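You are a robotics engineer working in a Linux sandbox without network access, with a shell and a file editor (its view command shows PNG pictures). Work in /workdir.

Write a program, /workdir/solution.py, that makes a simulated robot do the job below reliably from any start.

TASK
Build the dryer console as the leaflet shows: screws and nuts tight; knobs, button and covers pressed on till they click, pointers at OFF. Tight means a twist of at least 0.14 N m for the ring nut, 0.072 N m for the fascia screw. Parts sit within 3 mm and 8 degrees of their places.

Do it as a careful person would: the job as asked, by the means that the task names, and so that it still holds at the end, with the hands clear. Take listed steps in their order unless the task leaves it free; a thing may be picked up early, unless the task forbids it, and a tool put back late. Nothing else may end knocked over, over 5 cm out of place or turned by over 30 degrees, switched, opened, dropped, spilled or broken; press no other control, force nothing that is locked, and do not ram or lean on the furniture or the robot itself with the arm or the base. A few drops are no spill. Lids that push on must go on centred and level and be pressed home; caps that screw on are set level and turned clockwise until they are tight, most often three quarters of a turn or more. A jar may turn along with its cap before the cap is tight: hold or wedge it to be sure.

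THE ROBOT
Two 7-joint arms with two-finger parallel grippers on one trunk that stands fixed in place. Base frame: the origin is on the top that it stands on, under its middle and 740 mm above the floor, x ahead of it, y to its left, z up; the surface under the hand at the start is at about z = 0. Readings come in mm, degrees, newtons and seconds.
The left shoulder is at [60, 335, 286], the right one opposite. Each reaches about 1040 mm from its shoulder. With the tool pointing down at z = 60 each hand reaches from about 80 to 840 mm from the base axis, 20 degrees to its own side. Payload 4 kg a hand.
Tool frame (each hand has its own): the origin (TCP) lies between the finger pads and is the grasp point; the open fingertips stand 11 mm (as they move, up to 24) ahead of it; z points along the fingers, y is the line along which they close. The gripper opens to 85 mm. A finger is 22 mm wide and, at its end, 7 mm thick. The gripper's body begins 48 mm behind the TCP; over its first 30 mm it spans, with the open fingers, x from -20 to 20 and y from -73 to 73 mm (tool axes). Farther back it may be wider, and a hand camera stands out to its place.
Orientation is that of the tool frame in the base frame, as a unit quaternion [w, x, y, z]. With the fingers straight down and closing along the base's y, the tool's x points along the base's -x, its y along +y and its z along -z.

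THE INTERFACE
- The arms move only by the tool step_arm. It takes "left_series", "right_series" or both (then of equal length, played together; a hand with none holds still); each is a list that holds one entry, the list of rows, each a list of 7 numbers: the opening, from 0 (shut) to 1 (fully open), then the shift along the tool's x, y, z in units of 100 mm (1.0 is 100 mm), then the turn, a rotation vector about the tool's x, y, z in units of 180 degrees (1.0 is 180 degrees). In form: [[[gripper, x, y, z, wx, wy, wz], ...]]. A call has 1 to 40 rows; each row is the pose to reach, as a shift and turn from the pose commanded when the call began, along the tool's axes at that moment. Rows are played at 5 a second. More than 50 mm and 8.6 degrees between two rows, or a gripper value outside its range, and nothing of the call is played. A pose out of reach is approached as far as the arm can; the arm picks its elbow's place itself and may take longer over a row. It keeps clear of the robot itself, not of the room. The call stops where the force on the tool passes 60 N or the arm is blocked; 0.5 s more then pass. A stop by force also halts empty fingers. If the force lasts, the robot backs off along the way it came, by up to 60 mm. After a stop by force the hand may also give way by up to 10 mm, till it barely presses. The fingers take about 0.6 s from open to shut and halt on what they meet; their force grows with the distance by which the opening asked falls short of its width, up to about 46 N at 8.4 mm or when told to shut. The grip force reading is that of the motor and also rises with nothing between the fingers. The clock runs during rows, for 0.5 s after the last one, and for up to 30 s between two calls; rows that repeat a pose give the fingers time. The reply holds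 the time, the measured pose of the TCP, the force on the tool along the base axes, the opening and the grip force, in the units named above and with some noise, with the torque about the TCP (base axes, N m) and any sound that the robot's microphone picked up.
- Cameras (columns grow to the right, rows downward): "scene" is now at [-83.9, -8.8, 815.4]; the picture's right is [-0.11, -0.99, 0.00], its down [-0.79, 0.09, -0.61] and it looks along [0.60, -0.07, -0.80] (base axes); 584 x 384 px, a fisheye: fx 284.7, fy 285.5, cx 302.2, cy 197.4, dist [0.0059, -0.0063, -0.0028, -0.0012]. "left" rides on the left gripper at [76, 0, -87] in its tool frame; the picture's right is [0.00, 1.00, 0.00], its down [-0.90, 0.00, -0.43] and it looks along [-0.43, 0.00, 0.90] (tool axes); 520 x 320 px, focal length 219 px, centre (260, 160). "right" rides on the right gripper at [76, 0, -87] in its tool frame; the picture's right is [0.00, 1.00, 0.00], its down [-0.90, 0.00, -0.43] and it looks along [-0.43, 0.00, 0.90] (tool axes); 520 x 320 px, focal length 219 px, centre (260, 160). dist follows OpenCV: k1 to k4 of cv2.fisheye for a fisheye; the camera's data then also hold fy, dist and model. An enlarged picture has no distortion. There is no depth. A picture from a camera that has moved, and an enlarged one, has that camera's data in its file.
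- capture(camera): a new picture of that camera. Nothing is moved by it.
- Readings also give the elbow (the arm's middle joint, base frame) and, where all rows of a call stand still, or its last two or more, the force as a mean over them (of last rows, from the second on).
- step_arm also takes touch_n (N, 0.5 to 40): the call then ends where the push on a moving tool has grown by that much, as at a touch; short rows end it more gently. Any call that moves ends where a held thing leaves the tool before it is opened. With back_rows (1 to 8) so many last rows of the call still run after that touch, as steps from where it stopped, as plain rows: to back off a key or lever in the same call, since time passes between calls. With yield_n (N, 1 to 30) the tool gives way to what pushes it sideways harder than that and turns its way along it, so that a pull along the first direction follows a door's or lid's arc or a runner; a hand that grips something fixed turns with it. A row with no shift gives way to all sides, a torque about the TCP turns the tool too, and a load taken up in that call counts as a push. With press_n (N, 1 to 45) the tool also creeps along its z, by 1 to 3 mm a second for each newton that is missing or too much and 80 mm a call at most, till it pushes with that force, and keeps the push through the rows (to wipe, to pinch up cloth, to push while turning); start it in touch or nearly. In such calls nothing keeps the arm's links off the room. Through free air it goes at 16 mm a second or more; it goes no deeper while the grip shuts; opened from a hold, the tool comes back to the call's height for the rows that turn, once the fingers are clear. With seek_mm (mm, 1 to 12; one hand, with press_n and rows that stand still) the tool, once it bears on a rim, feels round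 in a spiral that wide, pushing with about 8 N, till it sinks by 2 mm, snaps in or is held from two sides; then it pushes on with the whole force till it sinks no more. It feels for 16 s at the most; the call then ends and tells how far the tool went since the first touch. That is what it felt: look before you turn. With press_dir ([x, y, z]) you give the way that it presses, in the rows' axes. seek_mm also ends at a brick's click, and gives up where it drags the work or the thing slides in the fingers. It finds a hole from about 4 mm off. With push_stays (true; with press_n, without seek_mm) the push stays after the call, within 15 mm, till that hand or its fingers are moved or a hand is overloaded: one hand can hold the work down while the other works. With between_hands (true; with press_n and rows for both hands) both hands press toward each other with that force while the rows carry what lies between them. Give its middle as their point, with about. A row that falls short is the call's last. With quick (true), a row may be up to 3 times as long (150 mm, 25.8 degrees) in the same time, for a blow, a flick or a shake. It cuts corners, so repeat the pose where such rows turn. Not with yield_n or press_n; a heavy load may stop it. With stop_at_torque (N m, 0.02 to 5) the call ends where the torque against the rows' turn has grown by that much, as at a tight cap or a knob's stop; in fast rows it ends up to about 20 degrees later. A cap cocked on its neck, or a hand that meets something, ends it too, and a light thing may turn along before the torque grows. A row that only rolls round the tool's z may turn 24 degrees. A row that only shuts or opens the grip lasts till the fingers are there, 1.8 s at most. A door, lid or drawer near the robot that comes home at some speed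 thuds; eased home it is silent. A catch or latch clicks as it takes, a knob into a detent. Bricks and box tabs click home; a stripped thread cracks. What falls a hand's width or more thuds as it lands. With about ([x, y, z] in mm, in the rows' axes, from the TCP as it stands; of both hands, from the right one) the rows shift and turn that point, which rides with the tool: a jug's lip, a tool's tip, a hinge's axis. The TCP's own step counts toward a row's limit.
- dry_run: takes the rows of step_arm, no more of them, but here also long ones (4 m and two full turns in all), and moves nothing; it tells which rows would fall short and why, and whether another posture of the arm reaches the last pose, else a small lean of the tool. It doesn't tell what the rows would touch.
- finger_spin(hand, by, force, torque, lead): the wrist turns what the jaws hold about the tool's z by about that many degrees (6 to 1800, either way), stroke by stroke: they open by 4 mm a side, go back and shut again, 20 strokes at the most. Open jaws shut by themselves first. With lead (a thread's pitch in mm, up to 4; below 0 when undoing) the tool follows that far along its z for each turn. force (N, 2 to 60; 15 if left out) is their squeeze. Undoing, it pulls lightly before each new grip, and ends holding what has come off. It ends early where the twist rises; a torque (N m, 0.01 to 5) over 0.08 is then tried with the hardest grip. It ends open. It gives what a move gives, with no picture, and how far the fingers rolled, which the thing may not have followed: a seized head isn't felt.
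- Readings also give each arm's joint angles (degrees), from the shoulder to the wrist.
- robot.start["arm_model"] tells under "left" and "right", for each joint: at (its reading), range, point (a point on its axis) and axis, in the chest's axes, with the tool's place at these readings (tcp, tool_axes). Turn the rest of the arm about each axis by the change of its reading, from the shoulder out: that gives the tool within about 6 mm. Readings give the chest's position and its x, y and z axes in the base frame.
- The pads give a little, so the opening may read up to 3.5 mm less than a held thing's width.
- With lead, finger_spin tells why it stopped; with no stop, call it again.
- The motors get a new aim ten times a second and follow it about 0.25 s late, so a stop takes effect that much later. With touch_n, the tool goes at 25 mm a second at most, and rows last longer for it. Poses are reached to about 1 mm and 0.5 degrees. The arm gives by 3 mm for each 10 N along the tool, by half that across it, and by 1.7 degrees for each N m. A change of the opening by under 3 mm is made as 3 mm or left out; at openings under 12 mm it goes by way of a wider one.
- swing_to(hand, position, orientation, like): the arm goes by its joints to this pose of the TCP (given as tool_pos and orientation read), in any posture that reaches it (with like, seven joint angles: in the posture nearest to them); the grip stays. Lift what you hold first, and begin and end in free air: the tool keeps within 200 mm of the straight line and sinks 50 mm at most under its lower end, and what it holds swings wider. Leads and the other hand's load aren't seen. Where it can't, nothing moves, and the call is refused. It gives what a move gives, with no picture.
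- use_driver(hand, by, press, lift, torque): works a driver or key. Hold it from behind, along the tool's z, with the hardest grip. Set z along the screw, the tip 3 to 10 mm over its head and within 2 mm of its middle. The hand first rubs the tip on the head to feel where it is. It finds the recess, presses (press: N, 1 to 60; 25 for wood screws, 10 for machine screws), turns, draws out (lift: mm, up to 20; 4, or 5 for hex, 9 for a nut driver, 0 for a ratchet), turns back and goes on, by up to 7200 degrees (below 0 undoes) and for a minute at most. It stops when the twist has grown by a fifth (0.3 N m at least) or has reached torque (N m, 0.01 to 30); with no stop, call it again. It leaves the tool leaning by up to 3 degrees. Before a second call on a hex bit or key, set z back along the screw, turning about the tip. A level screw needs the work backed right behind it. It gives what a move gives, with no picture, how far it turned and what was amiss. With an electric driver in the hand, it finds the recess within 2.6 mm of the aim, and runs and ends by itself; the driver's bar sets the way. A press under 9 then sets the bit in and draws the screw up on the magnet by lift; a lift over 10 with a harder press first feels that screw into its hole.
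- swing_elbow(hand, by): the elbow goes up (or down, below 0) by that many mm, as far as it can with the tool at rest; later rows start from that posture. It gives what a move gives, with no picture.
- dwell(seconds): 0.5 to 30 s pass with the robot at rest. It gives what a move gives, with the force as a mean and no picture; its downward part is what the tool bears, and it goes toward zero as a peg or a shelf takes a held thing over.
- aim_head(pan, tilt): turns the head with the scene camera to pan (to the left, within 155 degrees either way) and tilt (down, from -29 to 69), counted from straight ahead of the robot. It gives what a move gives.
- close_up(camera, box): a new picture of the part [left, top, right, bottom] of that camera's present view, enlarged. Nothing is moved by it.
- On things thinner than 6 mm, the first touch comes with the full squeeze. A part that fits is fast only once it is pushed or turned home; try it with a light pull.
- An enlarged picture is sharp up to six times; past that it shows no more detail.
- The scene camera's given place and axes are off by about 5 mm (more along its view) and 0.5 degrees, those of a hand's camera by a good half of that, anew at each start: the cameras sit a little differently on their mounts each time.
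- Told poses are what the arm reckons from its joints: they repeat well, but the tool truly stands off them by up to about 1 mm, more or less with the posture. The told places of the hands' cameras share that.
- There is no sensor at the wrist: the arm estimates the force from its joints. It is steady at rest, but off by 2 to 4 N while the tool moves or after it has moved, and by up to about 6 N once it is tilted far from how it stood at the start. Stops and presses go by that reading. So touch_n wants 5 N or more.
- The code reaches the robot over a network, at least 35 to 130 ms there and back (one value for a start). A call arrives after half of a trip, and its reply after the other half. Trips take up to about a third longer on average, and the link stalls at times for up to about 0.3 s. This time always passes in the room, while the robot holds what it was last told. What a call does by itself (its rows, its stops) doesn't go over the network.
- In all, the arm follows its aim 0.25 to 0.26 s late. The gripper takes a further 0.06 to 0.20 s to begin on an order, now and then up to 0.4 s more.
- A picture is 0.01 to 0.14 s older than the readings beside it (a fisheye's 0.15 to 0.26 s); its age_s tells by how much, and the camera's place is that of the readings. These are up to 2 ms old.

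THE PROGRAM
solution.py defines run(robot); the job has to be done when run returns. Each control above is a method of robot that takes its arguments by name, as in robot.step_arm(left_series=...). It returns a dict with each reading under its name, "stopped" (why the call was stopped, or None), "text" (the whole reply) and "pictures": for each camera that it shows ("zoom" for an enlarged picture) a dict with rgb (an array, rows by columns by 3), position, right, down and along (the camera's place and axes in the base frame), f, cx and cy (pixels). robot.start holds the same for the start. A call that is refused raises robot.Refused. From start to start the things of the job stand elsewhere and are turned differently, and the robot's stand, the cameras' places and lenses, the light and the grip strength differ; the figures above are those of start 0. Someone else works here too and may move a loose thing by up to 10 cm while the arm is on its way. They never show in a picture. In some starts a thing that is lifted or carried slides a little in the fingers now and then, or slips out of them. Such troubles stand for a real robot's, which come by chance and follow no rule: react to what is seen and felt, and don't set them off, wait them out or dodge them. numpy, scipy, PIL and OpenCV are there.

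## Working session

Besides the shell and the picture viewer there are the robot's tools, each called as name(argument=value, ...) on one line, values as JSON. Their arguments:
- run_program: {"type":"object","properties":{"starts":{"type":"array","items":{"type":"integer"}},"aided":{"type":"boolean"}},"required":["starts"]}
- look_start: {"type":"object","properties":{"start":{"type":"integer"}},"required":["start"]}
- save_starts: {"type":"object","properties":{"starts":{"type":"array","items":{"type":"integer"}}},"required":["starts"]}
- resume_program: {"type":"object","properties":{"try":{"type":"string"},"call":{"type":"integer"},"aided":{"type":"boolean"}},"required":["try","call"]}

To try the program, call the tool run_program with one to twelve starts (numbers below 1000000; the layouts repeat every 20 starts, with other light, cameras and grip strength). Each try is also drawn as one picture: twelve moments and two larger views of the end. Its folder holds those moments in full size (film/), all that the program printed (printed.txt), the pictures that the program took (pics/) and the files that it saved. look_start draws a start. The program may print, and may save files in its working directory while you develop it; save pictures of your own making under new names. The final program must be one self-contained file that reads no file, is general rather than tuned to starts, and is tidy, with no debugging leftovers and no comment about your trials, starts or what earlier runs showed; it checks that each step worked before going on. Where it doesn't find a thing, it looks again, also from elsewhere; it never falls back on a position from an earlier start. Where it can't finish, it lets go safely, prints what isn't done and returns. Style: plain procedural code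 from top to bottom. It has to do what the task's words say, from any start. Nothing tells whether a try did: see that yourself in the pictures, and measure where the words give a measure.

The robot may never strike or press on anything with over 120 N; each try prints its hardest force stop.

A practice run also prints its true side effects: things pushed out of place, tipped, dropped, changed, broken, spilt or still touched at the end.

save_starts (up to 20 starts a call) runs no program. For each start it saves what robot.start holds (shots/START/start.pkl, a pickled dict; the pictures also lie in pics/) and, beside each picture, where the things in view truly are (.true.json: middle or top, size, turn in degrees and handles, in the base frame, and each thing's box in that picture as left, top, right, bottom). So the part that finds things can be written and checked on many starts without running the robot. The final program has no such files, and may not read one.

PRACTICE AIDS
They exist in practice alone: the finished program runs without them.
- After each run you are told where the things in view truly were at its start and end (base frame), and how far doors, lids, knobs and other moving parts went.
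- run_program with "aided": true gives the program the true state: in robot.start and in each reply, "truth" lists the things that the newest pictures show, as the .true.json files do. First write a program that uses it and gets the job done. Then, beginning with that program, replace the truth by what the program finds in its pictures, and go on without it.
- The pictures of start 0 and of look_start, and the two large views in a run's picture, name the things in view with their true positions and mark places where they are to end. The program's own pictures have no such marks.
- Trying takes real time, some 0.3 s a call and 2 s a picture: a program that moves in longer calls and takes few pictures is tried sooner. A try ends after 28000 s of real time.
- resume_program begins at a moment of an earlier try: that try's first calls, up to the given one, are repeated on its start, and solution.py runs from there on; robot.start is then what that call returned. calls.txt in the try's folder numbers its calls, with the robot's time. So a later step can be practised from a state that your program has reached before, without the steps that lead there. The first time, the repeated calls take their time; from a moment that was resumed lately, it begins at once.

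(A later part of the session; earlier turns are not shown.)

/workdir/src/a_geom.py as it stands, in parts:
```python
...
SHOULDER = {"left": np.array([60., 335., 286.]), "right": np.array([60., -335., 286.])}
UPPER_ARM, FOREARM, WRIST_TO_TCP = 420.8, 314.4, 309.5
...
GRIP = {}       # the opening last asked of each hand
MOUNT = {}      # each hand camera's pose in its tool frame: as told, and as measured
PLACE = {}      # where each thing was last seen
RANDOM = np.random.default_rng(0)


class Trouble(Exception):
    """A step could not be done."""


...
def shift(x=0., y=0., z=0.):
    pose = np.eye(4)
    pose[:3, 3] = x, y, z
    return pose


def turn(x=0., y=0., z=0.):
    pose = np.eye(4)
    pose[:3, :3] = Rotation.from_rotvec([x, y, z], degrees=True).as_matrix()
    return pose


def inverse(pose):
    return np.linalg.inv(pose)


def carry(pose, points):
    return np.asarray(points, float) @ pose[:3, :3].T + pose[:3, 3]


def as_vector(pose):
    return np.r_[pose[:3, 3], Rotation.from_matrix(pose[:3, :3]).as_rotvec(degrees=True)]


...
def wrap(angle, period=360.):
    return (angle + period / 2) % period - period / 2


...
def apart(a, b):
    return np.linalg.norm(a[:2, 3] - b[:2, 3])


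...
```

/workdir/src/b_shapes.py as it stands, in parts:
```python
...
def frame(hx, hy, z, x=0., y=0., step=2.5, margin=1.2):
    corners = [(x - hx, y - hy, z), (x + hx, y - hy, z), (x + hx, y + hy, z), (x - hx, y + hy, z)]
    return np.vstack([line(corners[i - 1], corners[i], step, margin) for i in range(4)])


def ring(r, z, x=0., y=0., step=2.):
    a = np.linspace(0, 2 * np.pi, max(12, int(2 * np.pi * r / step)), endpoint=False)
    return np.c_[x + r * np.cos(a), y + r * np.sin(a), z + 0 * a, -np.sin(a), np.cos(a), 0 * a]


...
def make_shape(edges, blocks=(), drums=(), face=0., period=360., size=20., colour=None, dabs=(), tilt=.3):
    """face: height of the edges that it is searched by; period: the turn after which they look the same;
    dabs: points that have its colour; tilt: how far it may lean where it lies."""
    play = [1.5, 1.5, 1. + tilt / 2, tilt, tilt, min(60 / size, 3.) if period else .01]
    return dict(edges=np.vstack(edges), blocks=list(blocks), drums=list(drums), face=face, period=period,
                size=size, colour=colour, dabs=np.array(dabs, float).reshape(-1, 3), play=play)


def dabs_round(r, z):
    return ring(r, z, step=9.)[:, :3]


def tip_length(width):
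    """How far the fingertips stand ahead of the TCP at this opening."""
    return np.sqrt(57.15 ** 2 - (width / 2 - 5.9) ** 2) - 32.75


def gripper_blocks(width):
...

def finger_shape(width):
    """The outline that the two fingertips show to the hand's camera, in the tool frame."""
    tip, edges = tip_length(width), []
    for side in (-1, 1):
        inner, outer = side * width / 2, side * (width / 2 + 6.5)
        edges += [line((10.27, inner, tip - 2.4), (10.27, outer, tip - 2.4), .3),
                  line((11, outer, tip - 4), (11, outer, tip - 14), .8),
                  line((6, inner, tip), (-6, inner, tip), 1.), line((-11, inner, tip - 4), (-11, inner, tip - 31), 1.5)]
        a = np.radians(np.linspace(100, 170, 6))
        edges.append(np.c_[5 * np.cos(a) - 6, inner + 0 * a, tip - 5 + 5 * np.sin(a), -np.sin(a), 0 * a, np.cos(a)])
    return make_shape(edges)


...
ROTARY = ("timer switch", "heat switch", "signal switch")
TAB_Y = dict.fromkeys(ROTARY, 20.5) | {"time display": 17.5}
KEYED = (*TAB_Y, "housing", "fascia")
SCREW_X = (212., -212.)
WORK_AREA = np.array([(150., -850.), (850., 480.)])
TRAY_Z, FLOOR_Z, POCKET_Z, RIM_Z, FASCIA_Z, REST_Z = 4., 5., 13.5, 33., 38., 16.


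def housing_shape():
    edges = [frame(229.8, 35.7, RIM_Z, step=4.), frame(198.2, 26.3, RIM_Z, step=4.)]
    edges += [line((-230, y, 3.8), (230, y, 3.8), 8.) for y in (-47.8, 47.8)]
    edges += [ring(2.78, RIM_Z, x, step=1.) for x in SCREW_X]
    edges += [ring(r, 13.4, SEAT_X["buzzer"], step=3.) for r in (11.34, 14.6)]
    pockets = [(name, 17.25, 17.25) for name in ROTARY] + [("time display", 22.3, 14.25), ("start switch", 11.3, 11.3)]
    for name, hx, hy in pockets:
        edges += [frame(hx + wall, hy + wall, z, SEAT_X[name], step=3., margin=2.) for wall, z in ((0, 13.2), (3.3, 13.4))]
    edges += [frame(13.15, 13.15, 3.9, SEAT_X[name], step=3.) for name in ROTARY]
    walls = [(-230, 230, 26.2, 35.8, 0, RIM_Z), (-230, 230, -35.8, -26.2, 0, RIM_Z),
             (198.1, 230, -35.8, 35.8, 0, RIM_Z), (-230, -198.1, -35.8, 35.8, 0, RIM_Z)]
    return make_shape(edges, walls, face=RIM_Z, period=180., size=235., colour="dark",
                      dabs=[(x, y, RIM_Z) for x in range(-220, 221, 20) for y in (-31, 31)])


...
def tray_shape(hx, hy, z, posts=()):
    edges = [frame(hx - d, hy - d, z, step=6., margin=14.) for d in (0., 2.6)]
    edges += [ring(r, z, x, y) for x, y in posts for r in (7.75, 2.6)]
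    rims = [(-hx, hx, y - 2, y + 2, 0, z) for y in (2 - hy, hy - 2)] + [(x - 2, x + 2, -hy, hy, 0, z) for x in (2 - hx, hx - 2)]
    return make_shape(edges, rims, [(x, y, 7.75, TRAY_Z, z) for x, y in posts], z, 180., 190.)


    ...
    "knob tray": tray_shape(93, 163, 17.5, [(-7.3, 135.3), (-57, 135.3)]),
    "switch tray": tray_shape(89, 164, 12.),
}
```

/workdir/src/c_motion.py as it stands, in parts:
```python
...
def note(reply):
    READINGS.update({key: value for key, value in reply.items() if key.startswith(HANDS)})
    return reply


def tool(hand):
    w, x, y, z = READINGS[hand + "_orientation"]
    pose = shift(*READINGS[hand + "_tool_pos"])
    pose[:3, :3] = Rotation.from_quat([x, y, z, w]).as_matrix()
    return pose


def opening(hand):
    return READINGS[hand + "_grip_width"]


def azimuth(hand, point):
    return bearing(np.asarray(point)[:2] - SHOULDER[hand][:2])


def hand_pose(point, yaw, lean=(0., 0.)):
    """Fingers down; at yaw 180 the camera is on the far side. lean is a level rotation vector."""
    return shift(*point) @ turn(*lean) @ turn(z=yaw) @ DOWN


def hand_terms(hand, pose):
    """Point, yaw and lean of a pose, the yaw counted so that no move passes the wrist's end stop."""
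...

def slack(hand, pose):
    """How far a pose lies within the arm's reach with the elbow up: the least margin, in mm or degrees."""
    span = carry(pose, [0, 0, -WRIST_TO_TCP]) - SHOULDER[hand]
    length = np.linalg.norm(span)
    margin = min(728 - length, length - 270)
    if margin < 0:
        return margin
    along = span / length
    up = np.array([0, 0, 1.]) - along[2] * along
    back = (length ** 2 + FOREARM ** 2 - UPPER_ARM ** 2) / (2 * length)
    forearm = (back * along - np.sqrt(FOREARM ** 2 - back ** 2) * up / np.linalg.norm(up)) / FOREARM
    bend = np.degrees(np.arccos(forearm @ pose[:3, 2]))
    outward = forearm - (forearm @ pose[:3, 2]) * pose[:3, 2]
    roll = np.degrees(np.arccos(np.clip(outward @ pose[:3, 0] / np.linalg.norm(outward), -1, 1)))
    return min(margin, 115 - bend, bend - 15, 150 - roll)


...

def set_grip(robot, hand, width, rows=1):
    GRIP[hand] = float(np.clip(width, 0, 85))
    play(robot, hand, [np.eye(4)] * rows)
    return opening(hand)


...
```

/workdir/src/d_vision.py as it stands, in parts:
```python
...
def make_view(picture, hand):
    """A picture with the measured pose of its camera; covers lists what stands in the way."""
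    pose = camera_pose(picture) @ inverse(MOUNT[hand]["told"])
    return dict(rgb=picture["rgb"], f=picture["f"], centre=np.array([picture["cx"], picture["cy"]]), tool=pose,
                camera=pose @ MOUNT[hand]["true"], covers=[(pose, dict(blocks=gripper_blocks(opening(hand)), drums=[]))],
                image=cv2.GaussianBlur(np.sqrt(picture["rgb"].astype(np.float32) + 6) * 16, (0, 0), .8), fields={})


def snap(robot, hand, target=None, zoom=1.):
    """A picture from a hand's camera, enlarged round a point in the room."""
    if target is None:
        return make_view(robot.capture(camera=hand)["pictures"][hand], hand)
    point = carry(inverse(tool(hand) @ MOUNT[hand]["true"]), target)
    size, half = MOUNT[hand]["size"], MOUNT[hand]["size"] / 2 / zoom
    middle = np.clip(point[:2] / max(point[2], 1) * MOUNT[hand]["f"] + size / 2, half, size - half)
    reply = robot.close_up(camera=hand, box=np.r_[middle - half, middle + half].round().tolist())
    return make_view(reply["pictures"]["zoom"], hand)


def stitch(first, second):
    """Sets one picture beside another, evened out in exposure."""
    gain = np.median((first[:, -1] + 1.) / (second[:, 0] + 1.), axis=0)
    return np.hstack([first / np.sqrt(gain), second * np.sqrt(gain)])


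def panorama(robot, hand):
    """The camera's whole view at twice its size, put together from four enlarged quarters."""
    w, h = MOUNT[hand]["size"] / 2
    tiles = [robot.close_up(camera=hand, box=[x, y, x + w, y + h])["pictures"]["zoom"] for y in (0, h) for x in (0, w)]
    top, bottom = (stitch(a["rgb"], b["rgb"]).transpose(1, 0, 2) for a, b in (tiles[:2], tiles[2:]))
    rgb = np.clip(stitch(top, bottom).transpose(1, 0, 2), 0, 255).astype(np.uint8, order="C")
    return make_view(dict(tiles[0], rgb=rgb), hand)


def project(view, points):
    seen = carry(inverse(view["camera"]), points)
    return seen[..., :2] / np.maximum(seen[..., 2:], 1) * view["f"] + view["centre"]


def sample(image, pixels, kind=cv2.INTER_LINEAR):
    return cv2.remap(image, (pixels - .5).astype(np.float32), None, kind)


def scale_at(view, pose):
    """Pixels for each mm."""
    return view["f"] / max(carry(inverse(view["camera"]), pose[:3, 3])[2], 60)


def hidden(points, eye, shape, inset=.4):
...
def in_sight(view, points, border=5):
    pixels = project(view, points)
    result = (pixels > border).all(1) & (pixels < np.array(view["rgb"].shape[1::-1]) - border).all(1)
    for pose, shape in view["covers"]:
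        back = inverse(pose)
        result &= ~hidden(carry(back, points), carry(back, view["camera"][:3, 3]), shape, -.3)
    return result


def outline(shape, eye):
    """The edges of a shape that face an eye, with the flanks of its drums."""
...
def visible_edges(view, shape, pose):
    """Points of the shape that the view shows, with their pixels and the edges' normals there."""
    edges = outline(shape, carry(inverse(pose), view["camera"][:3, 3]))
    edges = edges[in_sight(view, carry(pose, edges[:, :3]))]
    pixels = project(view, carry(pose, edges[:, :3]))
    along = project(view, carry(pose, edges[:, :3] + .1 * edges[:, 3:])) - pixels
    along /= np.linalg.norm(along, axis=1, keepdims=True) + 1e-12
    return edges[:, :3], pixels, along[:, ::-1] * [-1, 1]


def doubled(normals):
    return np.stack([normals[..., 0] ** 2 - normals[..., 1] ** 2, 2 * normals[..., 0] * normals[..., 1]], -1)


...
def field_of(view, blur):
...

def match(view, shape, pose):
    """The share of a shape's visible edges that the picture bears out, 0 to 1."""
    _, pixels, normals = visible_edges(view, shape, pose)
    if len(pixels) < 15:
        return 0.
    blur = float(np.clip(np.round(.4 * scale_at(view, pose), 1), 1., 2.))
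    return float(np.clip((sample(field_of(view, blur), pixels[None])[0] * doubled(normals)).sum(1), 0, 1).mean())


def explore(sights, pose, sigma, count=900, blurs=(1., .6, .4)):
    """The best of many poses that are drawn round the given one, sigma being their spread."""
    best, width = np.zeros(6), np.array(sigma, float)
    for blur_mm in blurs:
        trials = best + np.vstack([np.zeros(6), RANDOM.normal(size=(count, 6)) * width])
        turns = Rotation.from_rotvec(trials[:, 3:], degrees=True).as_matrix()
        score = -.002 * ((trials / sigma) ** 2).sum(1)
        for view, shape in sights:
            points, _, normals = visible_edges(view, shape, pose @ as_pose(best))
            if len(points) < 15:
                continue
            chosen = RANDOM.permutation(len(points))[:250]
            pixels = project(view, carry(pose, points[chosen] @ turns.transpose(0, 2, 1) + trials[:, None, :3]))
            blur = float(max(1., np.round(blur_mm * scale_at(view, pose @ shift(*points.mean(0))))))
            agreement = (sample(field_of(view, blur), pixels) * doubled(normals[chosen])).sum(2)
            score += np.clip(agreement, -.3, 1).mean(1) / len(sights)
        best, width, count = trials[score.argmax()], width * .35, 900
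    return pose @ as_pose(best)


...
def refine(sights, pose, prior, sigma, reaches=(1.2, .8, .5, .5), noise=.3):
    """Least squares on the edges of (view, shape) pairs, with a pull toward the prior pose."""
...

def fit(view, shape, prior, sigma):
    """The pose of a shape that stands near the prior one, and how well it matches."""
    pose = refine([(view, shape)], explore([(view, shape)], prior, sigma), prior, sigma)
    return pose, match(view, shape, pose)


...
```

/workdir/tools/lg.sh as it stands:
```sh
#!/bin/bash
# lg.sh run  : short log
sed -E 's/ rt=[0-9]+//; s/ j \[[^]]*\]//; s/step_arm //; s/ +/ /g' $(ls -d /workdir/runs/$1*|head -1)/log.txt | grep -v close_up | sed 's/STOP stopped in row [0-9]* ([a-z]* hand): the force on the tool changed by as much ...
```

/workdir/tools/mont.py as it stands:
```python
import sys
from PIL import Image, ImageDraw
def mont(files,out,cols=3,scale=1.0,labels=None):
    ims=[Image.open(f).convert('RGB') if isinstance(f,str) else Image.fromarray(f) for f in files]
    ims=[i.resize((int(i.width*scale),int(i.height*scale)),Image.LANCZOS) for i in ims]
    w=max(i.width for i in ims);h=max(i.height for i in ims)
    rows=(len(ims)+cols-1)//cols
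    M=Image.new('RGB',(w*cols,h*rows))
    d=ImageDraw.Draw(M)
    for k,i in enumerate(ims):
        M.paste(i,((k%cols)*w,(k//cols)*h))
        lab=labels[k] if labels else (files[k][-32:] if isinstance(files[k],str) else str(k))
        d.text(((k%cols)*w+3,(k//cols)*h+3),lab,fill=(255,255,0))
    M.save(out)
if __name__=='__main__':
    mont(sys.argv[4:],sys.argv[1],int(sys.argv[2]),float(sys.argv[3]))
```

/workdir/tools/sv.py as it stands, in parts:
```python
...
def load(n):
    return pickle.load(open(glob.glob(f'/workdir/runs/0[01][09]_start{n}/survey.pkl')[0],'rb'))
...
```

View /workdir/view/a.png

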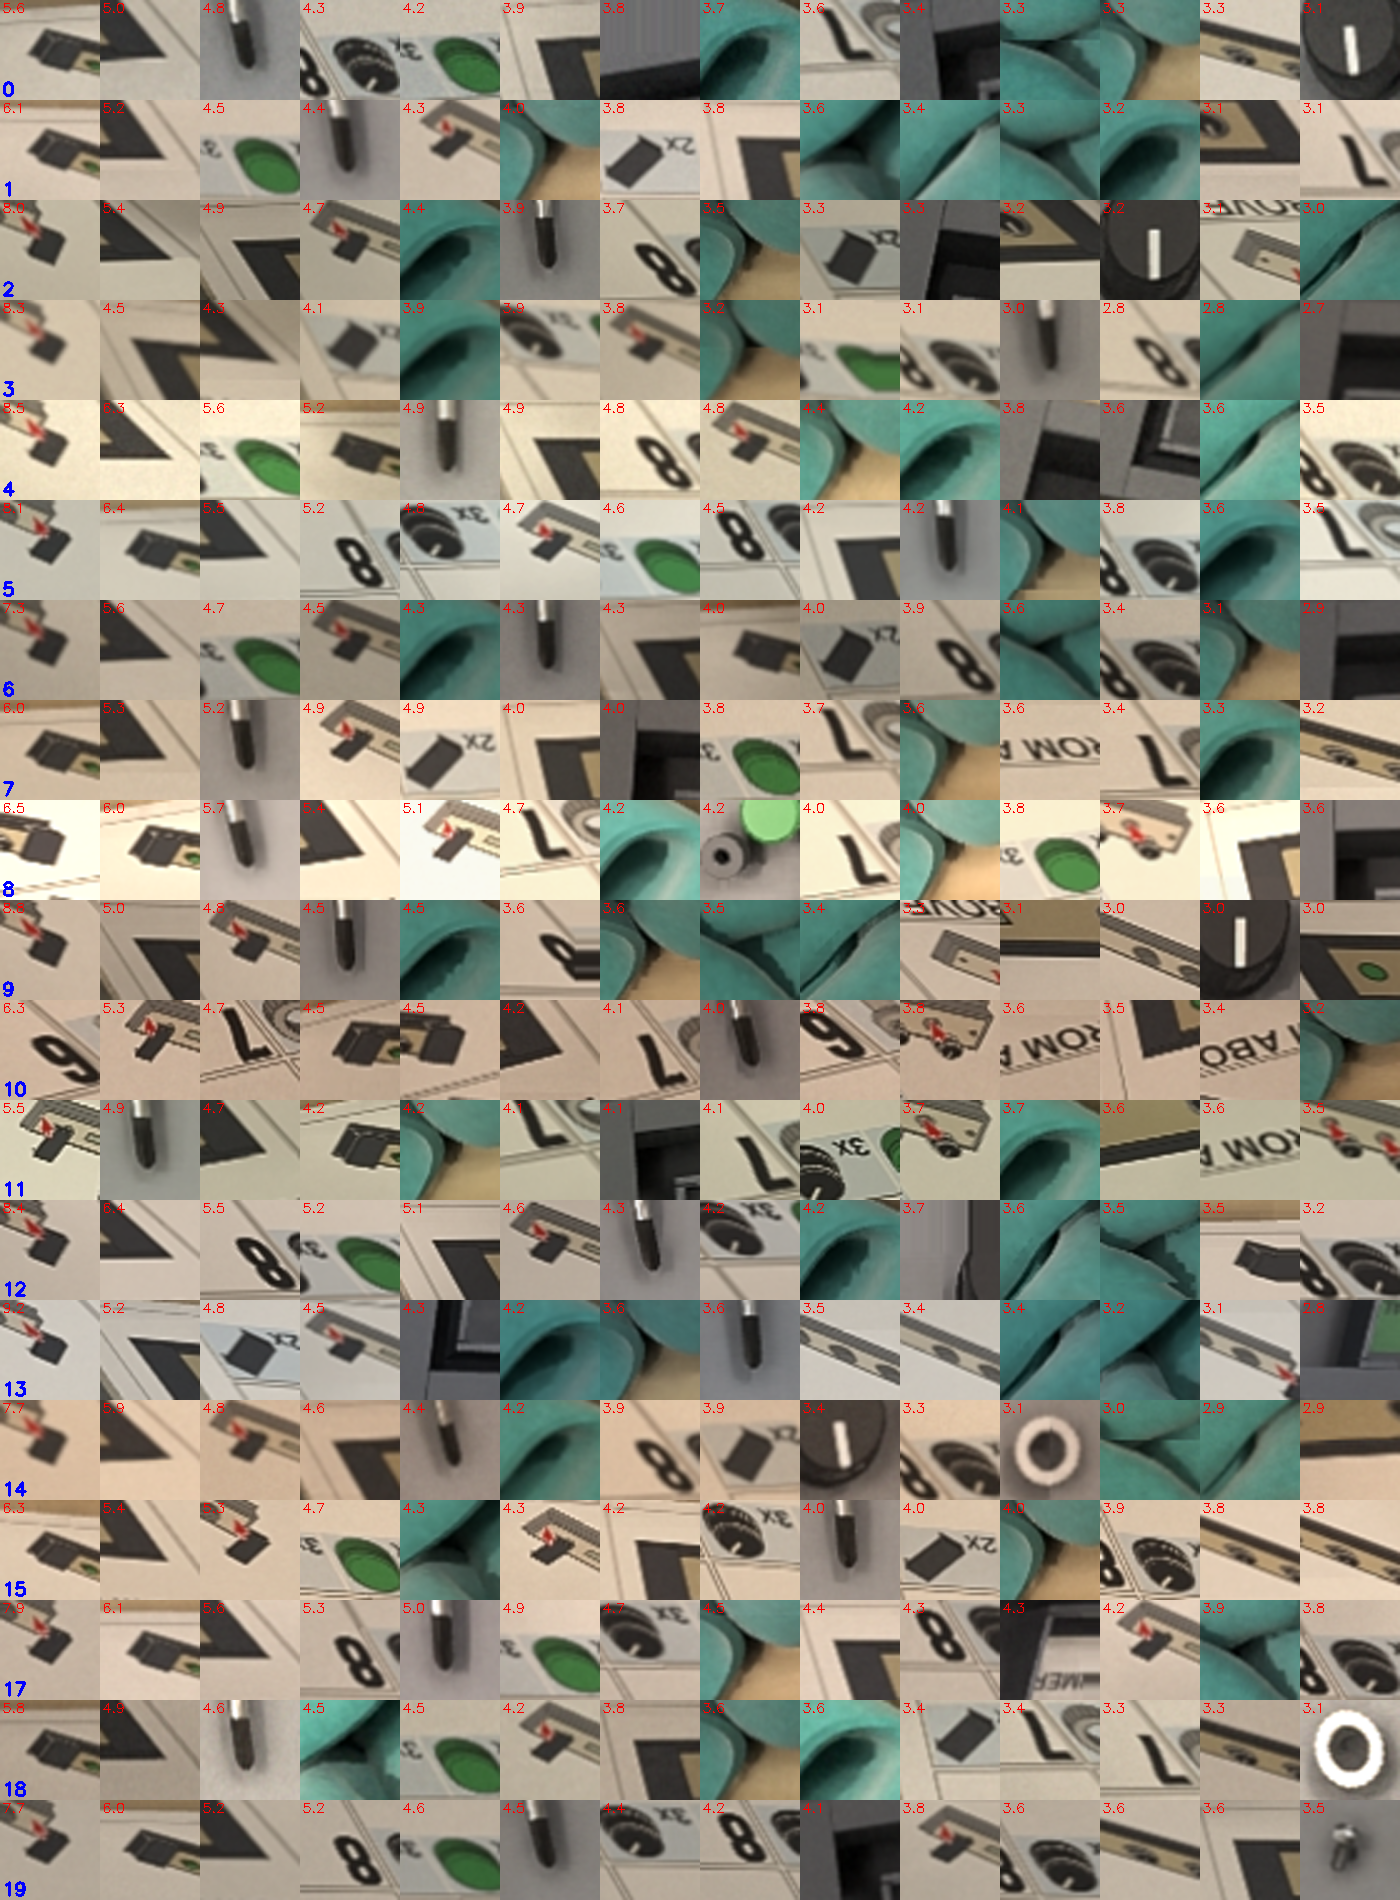

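```bash
cd /workdir; sed -n '/^def run/,$p' runs/013_start0/solution.py; tools/lg.sh 013 170; tools/lg.sh 016 150 | sed -n '1,32p'
```

```text
def run(robot):
    robot=Logged(robot); restore(robot,'011_start0/state.pkl')
    FITTED[:]=[(n,shift(SEAT_X[n],0,FLOOR_Z)) for n in SEAT_X]
    hand='right'; name='fascia'
    part=upright([*PLACE[name][:2,3],16.],yaw_of(PLACE[name]))
    say('slack',[slack(hand,grasp_pose(part,.7,58,y)) for y in (0,180)])
    g=grasp_pose(part,.7,58,180)
    travel(robot,hand,raised(g,50),grip=76,height=125)
    v=snap(robot,hand,carry(part,[0,0,5]),1.3)
    part,q=fit(v,SHAPES[name],part,[2,2,1.,.2,.1,.5])
    part=upright([*part[:2,3],16.],yaw_of(part))
    g=grasp_pose(part,.7,58,180)
    move(robot,hand,raised(g,15)); move(robot,hand,g,touch_n=10)
    say('width',set_grip(robot,hand,0))
    held=inverse(tool(hand))@part; held[1,3]=0
    seat=shift(0,0,RIM_Z)
    goal=PLACE['housing']@seat@inverse(held)
    travel(robot,hand,raised(goal,36),height=105)
    for up in (14,12):
        v=snap(robot,hand,carry(tool(hand),[20,0,20]),1.2)
        held,q=fit_held(v,name,held); v['covers'].append((v['tool']@held,SHAPES[name])); say('held',as_vector(held))
        H,q=fit_housing(v); PLACE['housing']=H
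        goal=H@seat@inverse(held)
        move(robot,hand,raised(goal,up),step=10)
    r=move(robot,hand,raised(goal,-2),touch_n=8)
    say('depth',as_vector(inverse(goal)@tool(hand)))
    r=play(robot,hand,[np.eye(4)]*3,press_n=10,seek_mm=2)
    say('depth',as_vector(inverse(goal)@tool(hand)))
    set_grip(robot,hand,70,2)
    move(robot,hand,raised(tool(hand),70))
    FITTED.append((name,seat))
    for x in (-170,170):
        move(robot,hand,hand_pose(carry(H,[x,0,110]),189),grip=85)
        v=snap(robot,hand,carry(H,[x,0,38]),1.5)
        H,q=fit_housing(v); PLACE['housing']=H
        v['covers']=v['covers'][:1]
        p,q=fit(v,SHAPES[name],H@seat,[1.5,1.5,2,.3,.3,.3])
    keep('state',(MOUNT,PLACE,FITTED))
slack [np.float64(43.72225445525676), np.float64(47.71654150839677)]
1 t=139.5 r 13 [671.6, -125.3, 86.3] F [0.6, -0.9, -1.3] w 75.9 0.2 
 fit v001 fascia q=0.87 pose [ 672.3 -125.57 16.59 0.08 -0.02 92.62] d [-0.9 0.19 0.59 0.04 -0.06 -0.05]
3 t=141.2 r 1 [672.5, -125.6, 51.4] F [0.5, -1.3, -0.8] w 75.9 0.0 
4 t=143.1 r 1 {'touch_n': 10} [671.6, -124.9, 35.6] F [0.9, -0.8, -1.8] w 75.9 0.0 
5 t=144.8 r 1 [672.2, -125.1, 36.0] F [1.2, -1.6, -1.5] w 58.0 45.5 
width 58.0
6 t=146.8 r 7 [506.5, -132.0, 90.8] F [2.1, -0.2, -1.2] w 58.0 45.5 
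 fit v002 fascia q=0.85 pose [ 506.82 -132.47 71.29 -0.13 -0.63 99.1 ] d [-0.42 -0. 0.44 0.02 -0.08 -0.02]
held [ -0.9 0. 19.56 -179.82 -0.49 0.14]
 fit v002 housing q=0.00 pose [ 507.25 -132.18 0.92 -0.28 -0.57 98.99] d [ 0. 0. 0. 0. -0. -0.]
8 t=148.2 r 3 [506.5, -131.4, 66.6] F [2.6, -1.6, -2.3] w 58.0 45.6 
 fit v003 fascia q=0.85 pose [ 506.67 -131.88 47.72 -0.19 -0.44 99.1 ] d [0.44 0.01 0.3 0.04 0.14 0. ]
held [ -0.46 -0. 19.26 -179.78 -0.49 -0.08]
 fit v003 housing q=0.57 pose [ 507.06 -132.21 1.21 -0.07 -0.33 99.08] d [-0. 0.19 0.29 0.28 -0.01 0.08]
10 t=149.2 r 1 [506.8, -131.5, 66.7] F [2.7, -1.5, -2.3] w 58.0 45.6 
11 t=150.3 r 1 {'touch_n': 8} [507.3, -132.5, 53.3] F [1.8, -2.7, 5.3] w 58.0 45.4 
depth [-0.65 0.49 0.18 0.07 -0.14 0.05]
12 t=156.1 r 3 {'press_n': 10, 'seek_mm': 2} [514.1, -129.4, 53.0] F [4.1, 3.8, 4.4] w 58.5 45.6 the right tool went since the first touch:[7.0, 3.2, 0.0]
depth [ 1.3 7.7 0.54 -0.26 0.01 -2.71]
13 t=157.7 r 2 [514.2, -129.6, 52.9] F [1.0, -1.9, -0.1] w 70.3 0.0 
14 t=158.8 r 2 [511.9, -132.4, 119.5] F [2.1, -2.5, 0.0] w 70.8 0.0 
15 t=161.8 r 12 [533.7, -300.6, 111.0] F [-1.0, -1.3, -1.2] w 85.1 0.0 
 fit v004 housing q=0.19 pose [ 504.4 -136.45 1.74 -0.09 -0.32 99.18] d [-3.77 3.3 0.55 -0. 0.02 0.11]
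 fit v004 fascia q=0.13 pose [ 502. -139.37 37.81 -0.43 -0.07 98.65] d [-2.42 2.67 3.09 -0.03 0.38 -0.54]
17 t=164.9 r 8 [477.2, 30.2, 111.1] F [-0.7, -1.1, 0.1] w 85.1 0.1 
 fit v005 housing q=0.36 pose [ 511.41 -135.87 1.11 0.07 -0.11 99.21] d [-0.55 -7.02 -0.66 0.22 0.01 0.03]
 fit v005 fascia q=0.80 pose [ 514.02 -130.43 33.88 0.11 -0.57 100.95] d [ 5.01 -3.46 -0.24 -0.27 -0.29 1.74]
1 t=350.0 finger_spin l {'by': 1080, 'force': 15, 'torque': 0.17, 'lead': 1.0} [516.0, -140.2, 65.0] F [-1.3, 1.3, 0.5] w 32.5 0.0 STOP the twist at t
time: 350.0
left_tool_pos: [516.0, -140.2, 65.0]
left_orientation: [-0.001, -0.408, 0.913, 0.0]
left_force: [-1.3, 1.3, 0.5]
left_mean force: [-1.21, 1.36, 0.56]
left_wrist_torque: [-0.19, -0.17, 0.09]
left_grip_width: 32.5
left_finger_force: 0.0
left_joint angles: [38.0, 62.0, -21.0, 51.8, 19.7, 69.1, 76.3]
left_elbow: [355.0, 106.0, 485.0]
right_tool_pos: [519.2, -450.4, 178.1]
right_orientation: [-0.001, 1.0, 0.001, 0.001]
right_force: [-0.8, -0.8, 1.5]
right_mean force: [-0.89, -0.78, 1.54]
right_wrist_torque: [0.02, -0.33, -0.03]
right_grip_width: 85.1
right_finger_force: 0.1
right_joint 
 fit v001 ring nut q=0.75 pose [ 515.58 -140.55 37.83 0.03 0.01 101.17] d [ 0.03 0.13 -0.68 -0.03 0.01 0. ]
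3 t=350.9 l 1 [515.9, -139.7, 104.1] F [0.2, 2.0, 0.5] w 32.5 0.0 
4 t=355.5 l 20 [500.0, 165.9, 85.6] F [-1.4, 2.2, 1.8] w 50.4 0.0 
 fit v002 control knob q=0.83 pose [501.55 165.5 6.51 -0.01 -0.08 95. ] d [-0.55 -0.51 2.51 -0.06 -0.04 -0. ]
6 t=357.0 l 1 [501.0, 165.4, 61.5] F [-0.6, 1.4, 2.3] w 42.3 0.0 
7 t=358.4 l 1 {'touch_n': 10} [501.8, 165.1, 39.7] F [-1.5, 1.5, 1.8] w 42.3 0.2 
8 t=359.6 l 1 [501.7, 165.1, 39.7] F [-1.0, 2.2, 1.7] w 31.9 46.2 
width 31.9
9 t=362.1 l 10 [515.4, -140.2, 111.0] F [-0.6, 1.2, 1.2] w 31.9 46.1 
 fit v003 control knob q=0.66 pose [ 515.22 -140.81 76.93 0.39 0.34 100.88] d [ 0.07 0.08 0.91 0.44 0.06 -0. ]
held [ -0.19 -0.07 34.79 -127.15 126.81 -0.29]
 fit v003 fascia q=0.74 pose [ 513.83 -132.79 34.53 0.1 0.15 101.25] d [-0.82 0.34 1.02 0.1 0.05 0.08]
11 t=363.1 l 1 [515.4, -141.9, 101.9] F [0.6, 1.9, 2.0] w 31.9 45.9 
```

```bash
cd /workdir; mkdir -p old; cp -r src old/src_v1; cd src
python3 - <<'EOF'
import re
def sub(f,a,b,cnt=1):
    s=open(f).read(); assert a in s,(f,a); open(f,'w').write(s.replace(a,b,cnt))
# ---- a_geom
sub('a_geom.py','''PLACE = {}      # where each thing was last seen
RANDOM = np.random.default_rng(0)


class Trouble(Exception):
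    """A step could not be done."""
''','''PLACE = {}      # where the housing, the trays and the leaflet were last seen
LOOSE = []      # the loose parts that have been seen: name, pose and match of each
CLEARED = []    # level spots from which parts have been taken
WANTED = {}     # how many parts of each name are still to be fitted
RANDOM = np.random.default_rng(0)


class Mishap(Exception):
    """An attempt went wrong; another may do better."""


class Trouble(Exception):
    """A step can't be done."""
''')
# ---- b_shapes
sub('b_shapes.py','''    return dict(edges=np.vstack(edges), blocks=list(blocks), drums=list(drums), face=face, period=period,
''','''    return dict(edges=np.vstack(edges), blocks=list(blocks), drums=list(drums), face=face, period=period, rest=np.eye(4),
''')
sub('b_shapes.py','''def finger_shape(width):''','''def hand_points(width):
    """Points on the outside of the fingers, the gripper, its camera and the wrist, in the tool frame."""
    half, tip = width / 2, tip_length(width)
    cuts = [(6.5, 0, 7, 0), (9.6, 0, 7, 1.5), (11, 0, 7, 5), (11, 0, 7, 14), (11, 0, 7, 26), (7.5, 7, 11.5, 6),
            (7.5, 7, 14, 13), (7.5, 7, 14, 26), (14, 0, 32, 43)]
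    points = [frame(hx, (outer - inner) / 2, tip - back, 0, side * (half + (inner + outer) / 2), 4., 0.)
              for hx, inner, outer, back in cuts for side in (-1, 1)]
    boxes = [(18, 64 + half / 4, -65, 0), (12, 22, -85, -40), (12, 22, -122, -40), (17, 20, -85, 85), (27, 45, -140, 65)]
    points += [frame(*box, step=15., margin=0.) for box in boxes] + [ring(44, z, step=20.) for z in (-100, -170, -240)]
    return np.vstack(points)[:, :3]


def finger_shape(width):''')
sub('b_shapes.py','''KEYED = (*TAB_Y, "housing", "fascia")''','''KEYED = (*TAB_Y, "housing", "fascia", "knob tray", "control knob")''')
sub('b_shapes.py','''TRAY_Z, FLOOR_Z, POCKET_Z, RIM_Z, FASCIA_Z, REST_Z = 4., 5., 13.5, 33., 38., 16.
''','''TRAY_Z, FLOOR_Z, RIM_Z, FASCIA_Z, REST_Z = 4., 5., 33., 38., 16.
SCREW_HEAD = 12.2                                   # from a screw's tip to the middle of its head
LYING_SCREW = shift(z=4.65) @ turn(y=-76) @ shift(z=-SCREW_HEAD)    # its head over the origin, its tip toward x
BOARD = shift(z=5) @ turn(x=60)                     # the leaflet's board, from the middle of its foot
''')
sub('b_shapes.py','''             (198.1, 230, -35.8, 35.8, 0, RIM_Z), (-230, -198.1, -35.8, 35.8, 0, RIM_Z)]''','''             (198.1, 230, -35.8, 35.8, 0, RIM_Z), (-230, -198.1, -35.8, 35.8, 0, RIM_Z), (-230, 230, -48, 48, 0, 3.8)]''')
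sub('b_shapes.py','''    return make_shape(edges, rims, [(x, y, 7.75, TRAY_Z, z) for x, y in posts], z, 180., 190.)
''','''    return make_shape(edges, rims, [(x, y, 7.75, TRAY_Z, z) for x, y in posts], z, 180., 190.) | dict(extent=(hx, hy))
''')
sub('b_shapes.py','''    "switch tray": tray_shape(89, 164, 12.),
}
''','''    "switch tray": tray_shape(89, 164, 12.),
    "leaflet": make_shape([frame(210, 148.5, 0, y=148.5, step=5.)], [(-210, 210, 0, 297, -170, 0)], size=260.) | dict(rest=BOARD),
}

# How each part is handled. width: between the pads; tips: the height at which the fingertips grasp it; yaws: of the
# hand on it; mouth and stop: its heights over its seat where it meets the seat's mouth and where it comes to a stop.
ALL_ROUND = range(0, 360, 15)
HANDLING = {name: dict(zip(("width", "tips", "yaws", "mouth", "stop"), row)) for name, *row in (
    *((name, 33.9, 15., (90, 270), 8.5, 0.) for name in ROTARY),
    ("buzzer", 21.8, 13., ALL_ROUND, 8.5, 0.),
    ("time display", 43.9, 15., (90, 270), 8.5, 0.),
    ("start switch", 21.8, 16., (0, 90, 180, 270), 8.5, 0.),
    ("fascia", 58., .7, (0, 180), 15., 0.),
    ("fascia screw", 8.7, 7., ALL_ROUND, 10.5, 5.5),
    ("ring nut", 21.2, 1.5, ALL_ROUND, 9., 4.5),
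    ("start button", 21.6, 4., ALL_ROUND, 7.5, 3.),
    ("control knob", 31.9, 12., ALL_ROUND, 21., 3.),
    ("end cover", 36., 12., (90, 270), 7., 3.4))}


''')
# ---- c_motion
s=open('c_motion.py').read()
a=s.index('def slack('); b=s.index('def set_grip(')
s=s[:a]+'''def awkwardness(hand, pose):
    """How far the wrist is rolled from the middle of its range."""
    return abs(wrap(hand_terms(hand, pose)[3] - azimuth(hand, pose[:3, 3]) - 180))


def in_reach(hand, pose):
    """Whether the arm reaches a pose with its elbow up."""
    span = carry(pose, [0, 0, -WRIST_TO_TCP]) - SHOULDER[hand]
    length = np.linalg.norm(span)
    if not 270 < length < 722:
        return False
    along = span / length
    up = np.array([0, 0, 1.]) - along[2] * along
    back = (length ** 2 + FOREARM ** 2 - UPPER_ARM ** 2) / (2 * length)
    forearm = (back * along - np.sqrt(FOREARM ** 2 - back ** 2) * up / np.linalg.norm(up)) / FOREARM
    return 10 < np.degrees(np.arccos(forearm @ pose[:3, 2])) < 113


def play(robot, hand, poses, grips=None, **options):
    """Plays poses that are given in the tool's present frame."""
    grips = grips or [GRIP[hand]] * len(poses)
    GRIP[hand] = grips[-1]
    rows = [[grip / 85] + (as_vector(pose) / [100, 100, 100, 180, 180, 180]).tolist() for grip, pose in zip(grips, poses)]
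    reply = note(robot.step_arm(**{hand + "_series": [rows]}, **options))
    if "left the tool" in (reply["stopped"] or ""):
        raise Mishap("it slipped from the fingers")
    return reply


def path_through(hand, poses, step=45., swing=8.):
    """Straight lines from the first pose through the others, as hand terms at most step mm and swing degrees apart."""
    here, path = hand_terms(hand, poses[0]), []
    for pose in poses[1:]:
        way = hand_terms(hand, pose) - here
        if abs(wrap(way[3])) < 20:
            way[3] = wrap(way[3])
        count = int(max(np.linalg.norm(way[:3]) / step, (abs(way[3]) + np.linalg.norm(way[4:])) / swing)) + 1
        path += [here + way * (i + 1) / count for i in range(count)]
        here = here + way
    return path


def move(robot, hand, *goals, grip=None, step=45., rest=0, **options):
    """Goes through the goals in straight lines."""
    if grip is not None:
        GRIP[hand] = float(np.clip(grip, 0, 85))
    path = path_through(hand, [tool(hand), *goals], step)
    path += path[-1:] * rest
    while True:
        count, back = 1, inverse(tool(hand))
        while count < min(40, len(path)) and abs(path[count][3] - path[0][3]) < 140:
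            count += 1
        reply = play(robot, hand, [back @ hand_pose(t[:3], t[3], t[4:]) for t in path[:count]], **options)
        path = path[count:]
        if not path or reply["stopped"] or "out of reach" in reply["text"]:
            return reply


'''+s[b:]
open('c_motion.py','w').write(s.rstrip('\n')+'\n\n\n')
# ---- d_vision
s=open('d_vision.py').read()
a=s.index('def stitch('); b=s.index('def project(')
s=s[:a]+'''def panorama(robot, hand):
    """The camera's whole view at twice its size: four enlarged quarters, each given the whole view's exposure."""
    whole = robot.capture(camera=hand)["pictures"][hand]["rgb"].astype(np.float32)
    w, h = (MOUNT[hand]["size"] / 2).astype(int).tolist()
    rgb, tiles = np.zeros((4 * h, 4 * w, 3), np.uint8), []
    for x, y in ((0, 0), (w, 0), (0, h), (w, h)):
        tiles.append(robot.close_up(camera=hand, box=[x, y, x + w, y + h])["pictures"]["zoom"])
        small, quarter = cv2.resize(tiles[-1]["rgb"], (w, h), interpolation=cv2.INTER_AREA), whole[y:y + h, x:x + w]
        unclipped = np.maximum(small, quarter).max(2) <= max(240, np.percentile(np.maximum(small, quarter), 30))
        gain = np.median((quarter[unclipped] + 1) / (small[unclipped] + 1.), axis=0)
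        rgb[2 * y:2 * y + 2 * h, 2 * x:2 * x + 2 * w] = np.clip(tiles[-1]["rgb"] * gain, 0, 255)
    return make_view(dict(tiles[0], rgb=rgb), hand)


'''+s[b:]
s=s.replace('''                camera=pose @ MOUNT[hand]["true"], covers=[(pose, dict(blocks=gripper_blocks(opening(hand)), drums=[]))],
''','''                camera=pose @ MOUNT[hand]["true"], covers=[(pose, solid(gripper_blocks(opening(hand))))],
''')
s=s.replace('''        back = inverse(pose)
        result &= ~hidden(''','''        back = inverse(pose @ shape["rest"])
        result &= ~hidden(''')
s=s.replace('''    edges = outline(shape, carry(inverse(pose), view["camera"][:3, 3]))
''','''    edges = outline(shape, carry(inverse(pose @ shape["rest"]), view["camera"][:3, 3]))
    edges = np.c_[carry(shape["rest"], edges[:, :3]), edges[:, 3:] @ shape["rest"][:3, :3].T]
''')
s=s.replace('''def snap(robot, hand, target=None, zoom=1.):
    """A picture from a hand's camera, enlarged round a point in the room."""
    if target is None:
        return make_view(robot.capture(camera=hand)["pictures"][hand], hand)
''','''def snap(robot, hand, target, zoom):
    """A picture from a hand's camera, enlarged round a point in the room."""
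''')
a=s.index('def match('); b=s.index('def explore(')
s=s[:a]+'''def match(view, shape, pose):
    """The share of a shape's visible edges that the picture bears out, 0 to 1; those across the others must agree too."""
    _, pixels, normals = visible_edges(view, shape, pose)
    if len(pixels) < 15:
        return 0.
    blur = float(np.clip(np.round(.4 * scale_at(view, pose), 1), 1., 2.))
    directions = doubled(normals)
    agreement = np.clip((sample(field_of(view, blur), pixels[None])[0] * directions).sum(1), 0, 1)
    across = agreement[directions @ directions.mean(0) < 0]
    return float(min(agreement.mean(), 1.7 * across.sum() / max(len(across), 6)))


'''+s[b:]
s=s.replace('''def fit(view, shape, prior, sigma):
    """The pose of a shape that stands near the prior one, and how well it matches."""
    pose = refine([(view, shape)], explore([(view, shape)], prior, sigma), prior, sigma)
    return pose, match(view, shape, pose)
''','''def fit(view, shape, prior, sigma, axes=None):
    """The pose of a shape that stands near the prior one, and how well it matches; sigma is along and about the axes."""
    axes = prior if axes is None else axes
    offset = inverse(axes) @ prior
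    sights = [(view, shape | dict(rest=offset @ shape["rest"]))]
    blurs = (1., .6, .4) if max(sigma[:3]) < 3.5 else (2.5, 1.5, 1., .6, .4)
    pose = refine(sights, explore(sights, axes, sigma, 300 * len(blurs), blurs), axes, sigma)
    return pose @ offset, match(*sights[0], pose)
''')
open('d_vision.py','w').write(s.rstrip('\n')+'\n\n\n')
sub('b_shapes.py','''def dabs_round(r, z):''','''def solid(blocks):
    return dict(blocks=blocks, drums=[], rest=np.eye(4))


def dabs_round(r, z):''')
EOF
cat ../runs/017_start0/solution.py | sed -n '/^def run/,$p' | head -30; cat > /tmp/a.py <<'EOF'
import sys; sys.path.insert(0,'/workdir/tools')
import pickle,cv2,numpy as np
from mont import mont
M=pickle.load(open('/workdir/runs/017_start0/multi.pkl','rb'))
print(type(M),[k for k in M] if isinstance(M,dict) else len(M))
EOF
python3 /tmp/a.py
```

```text
def run(robot):
    robot=Logged(robot); restore(robot,'011_start0/state.pkl')
    out={}
    def around(hand,key,p,z,zoom,yaws=(70,140,220,290)):
        for i,y in enumerate(yaws):
            travel(robot,hand,hand_pose((p[0],p[1],z),y),grip=70,height=z)
            out.setdefault(key,[]).append(snap(robot,hand,p,zoom))
        return yaws[::-1]
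    y=(70,140,220,290)
    for key,p,z,zoom in (('heat switch',(563.8,-514,30),100,3),('time display',(625.7,-421.5,20),90,3.3),('start switch',(554,-429.5,25),90,4),('buzzer',(697,-413,17),85,4.5),('end cover',(474.5,-521,15),85,2)):
        y=around('right',key,p,z,zoom,y)
    move(robot,'right',hand_pose((520,-450,180),180))
    y=(70,140,220,290)
    for key,p,z,zoom in (('control knob',(566,171,17),75,3.8),('ring nut',(562,228,8),65,6),('start button',(412,202,10),60,5.5),('screw1',(397,148,8),55,6),('post',(375,170,12),60,2.5),('screw2',(304,197,4),55,6)):
        y=around('left',key,p,z,zoom,y)
    keep('multi',out)
<class 'dict'> ['heat switch', 'time display', 'start switch', 'buzzer', 'end cover', 'control knob', 'ring nut', 'start button', 'screw1', 'post', 'screw2']
```

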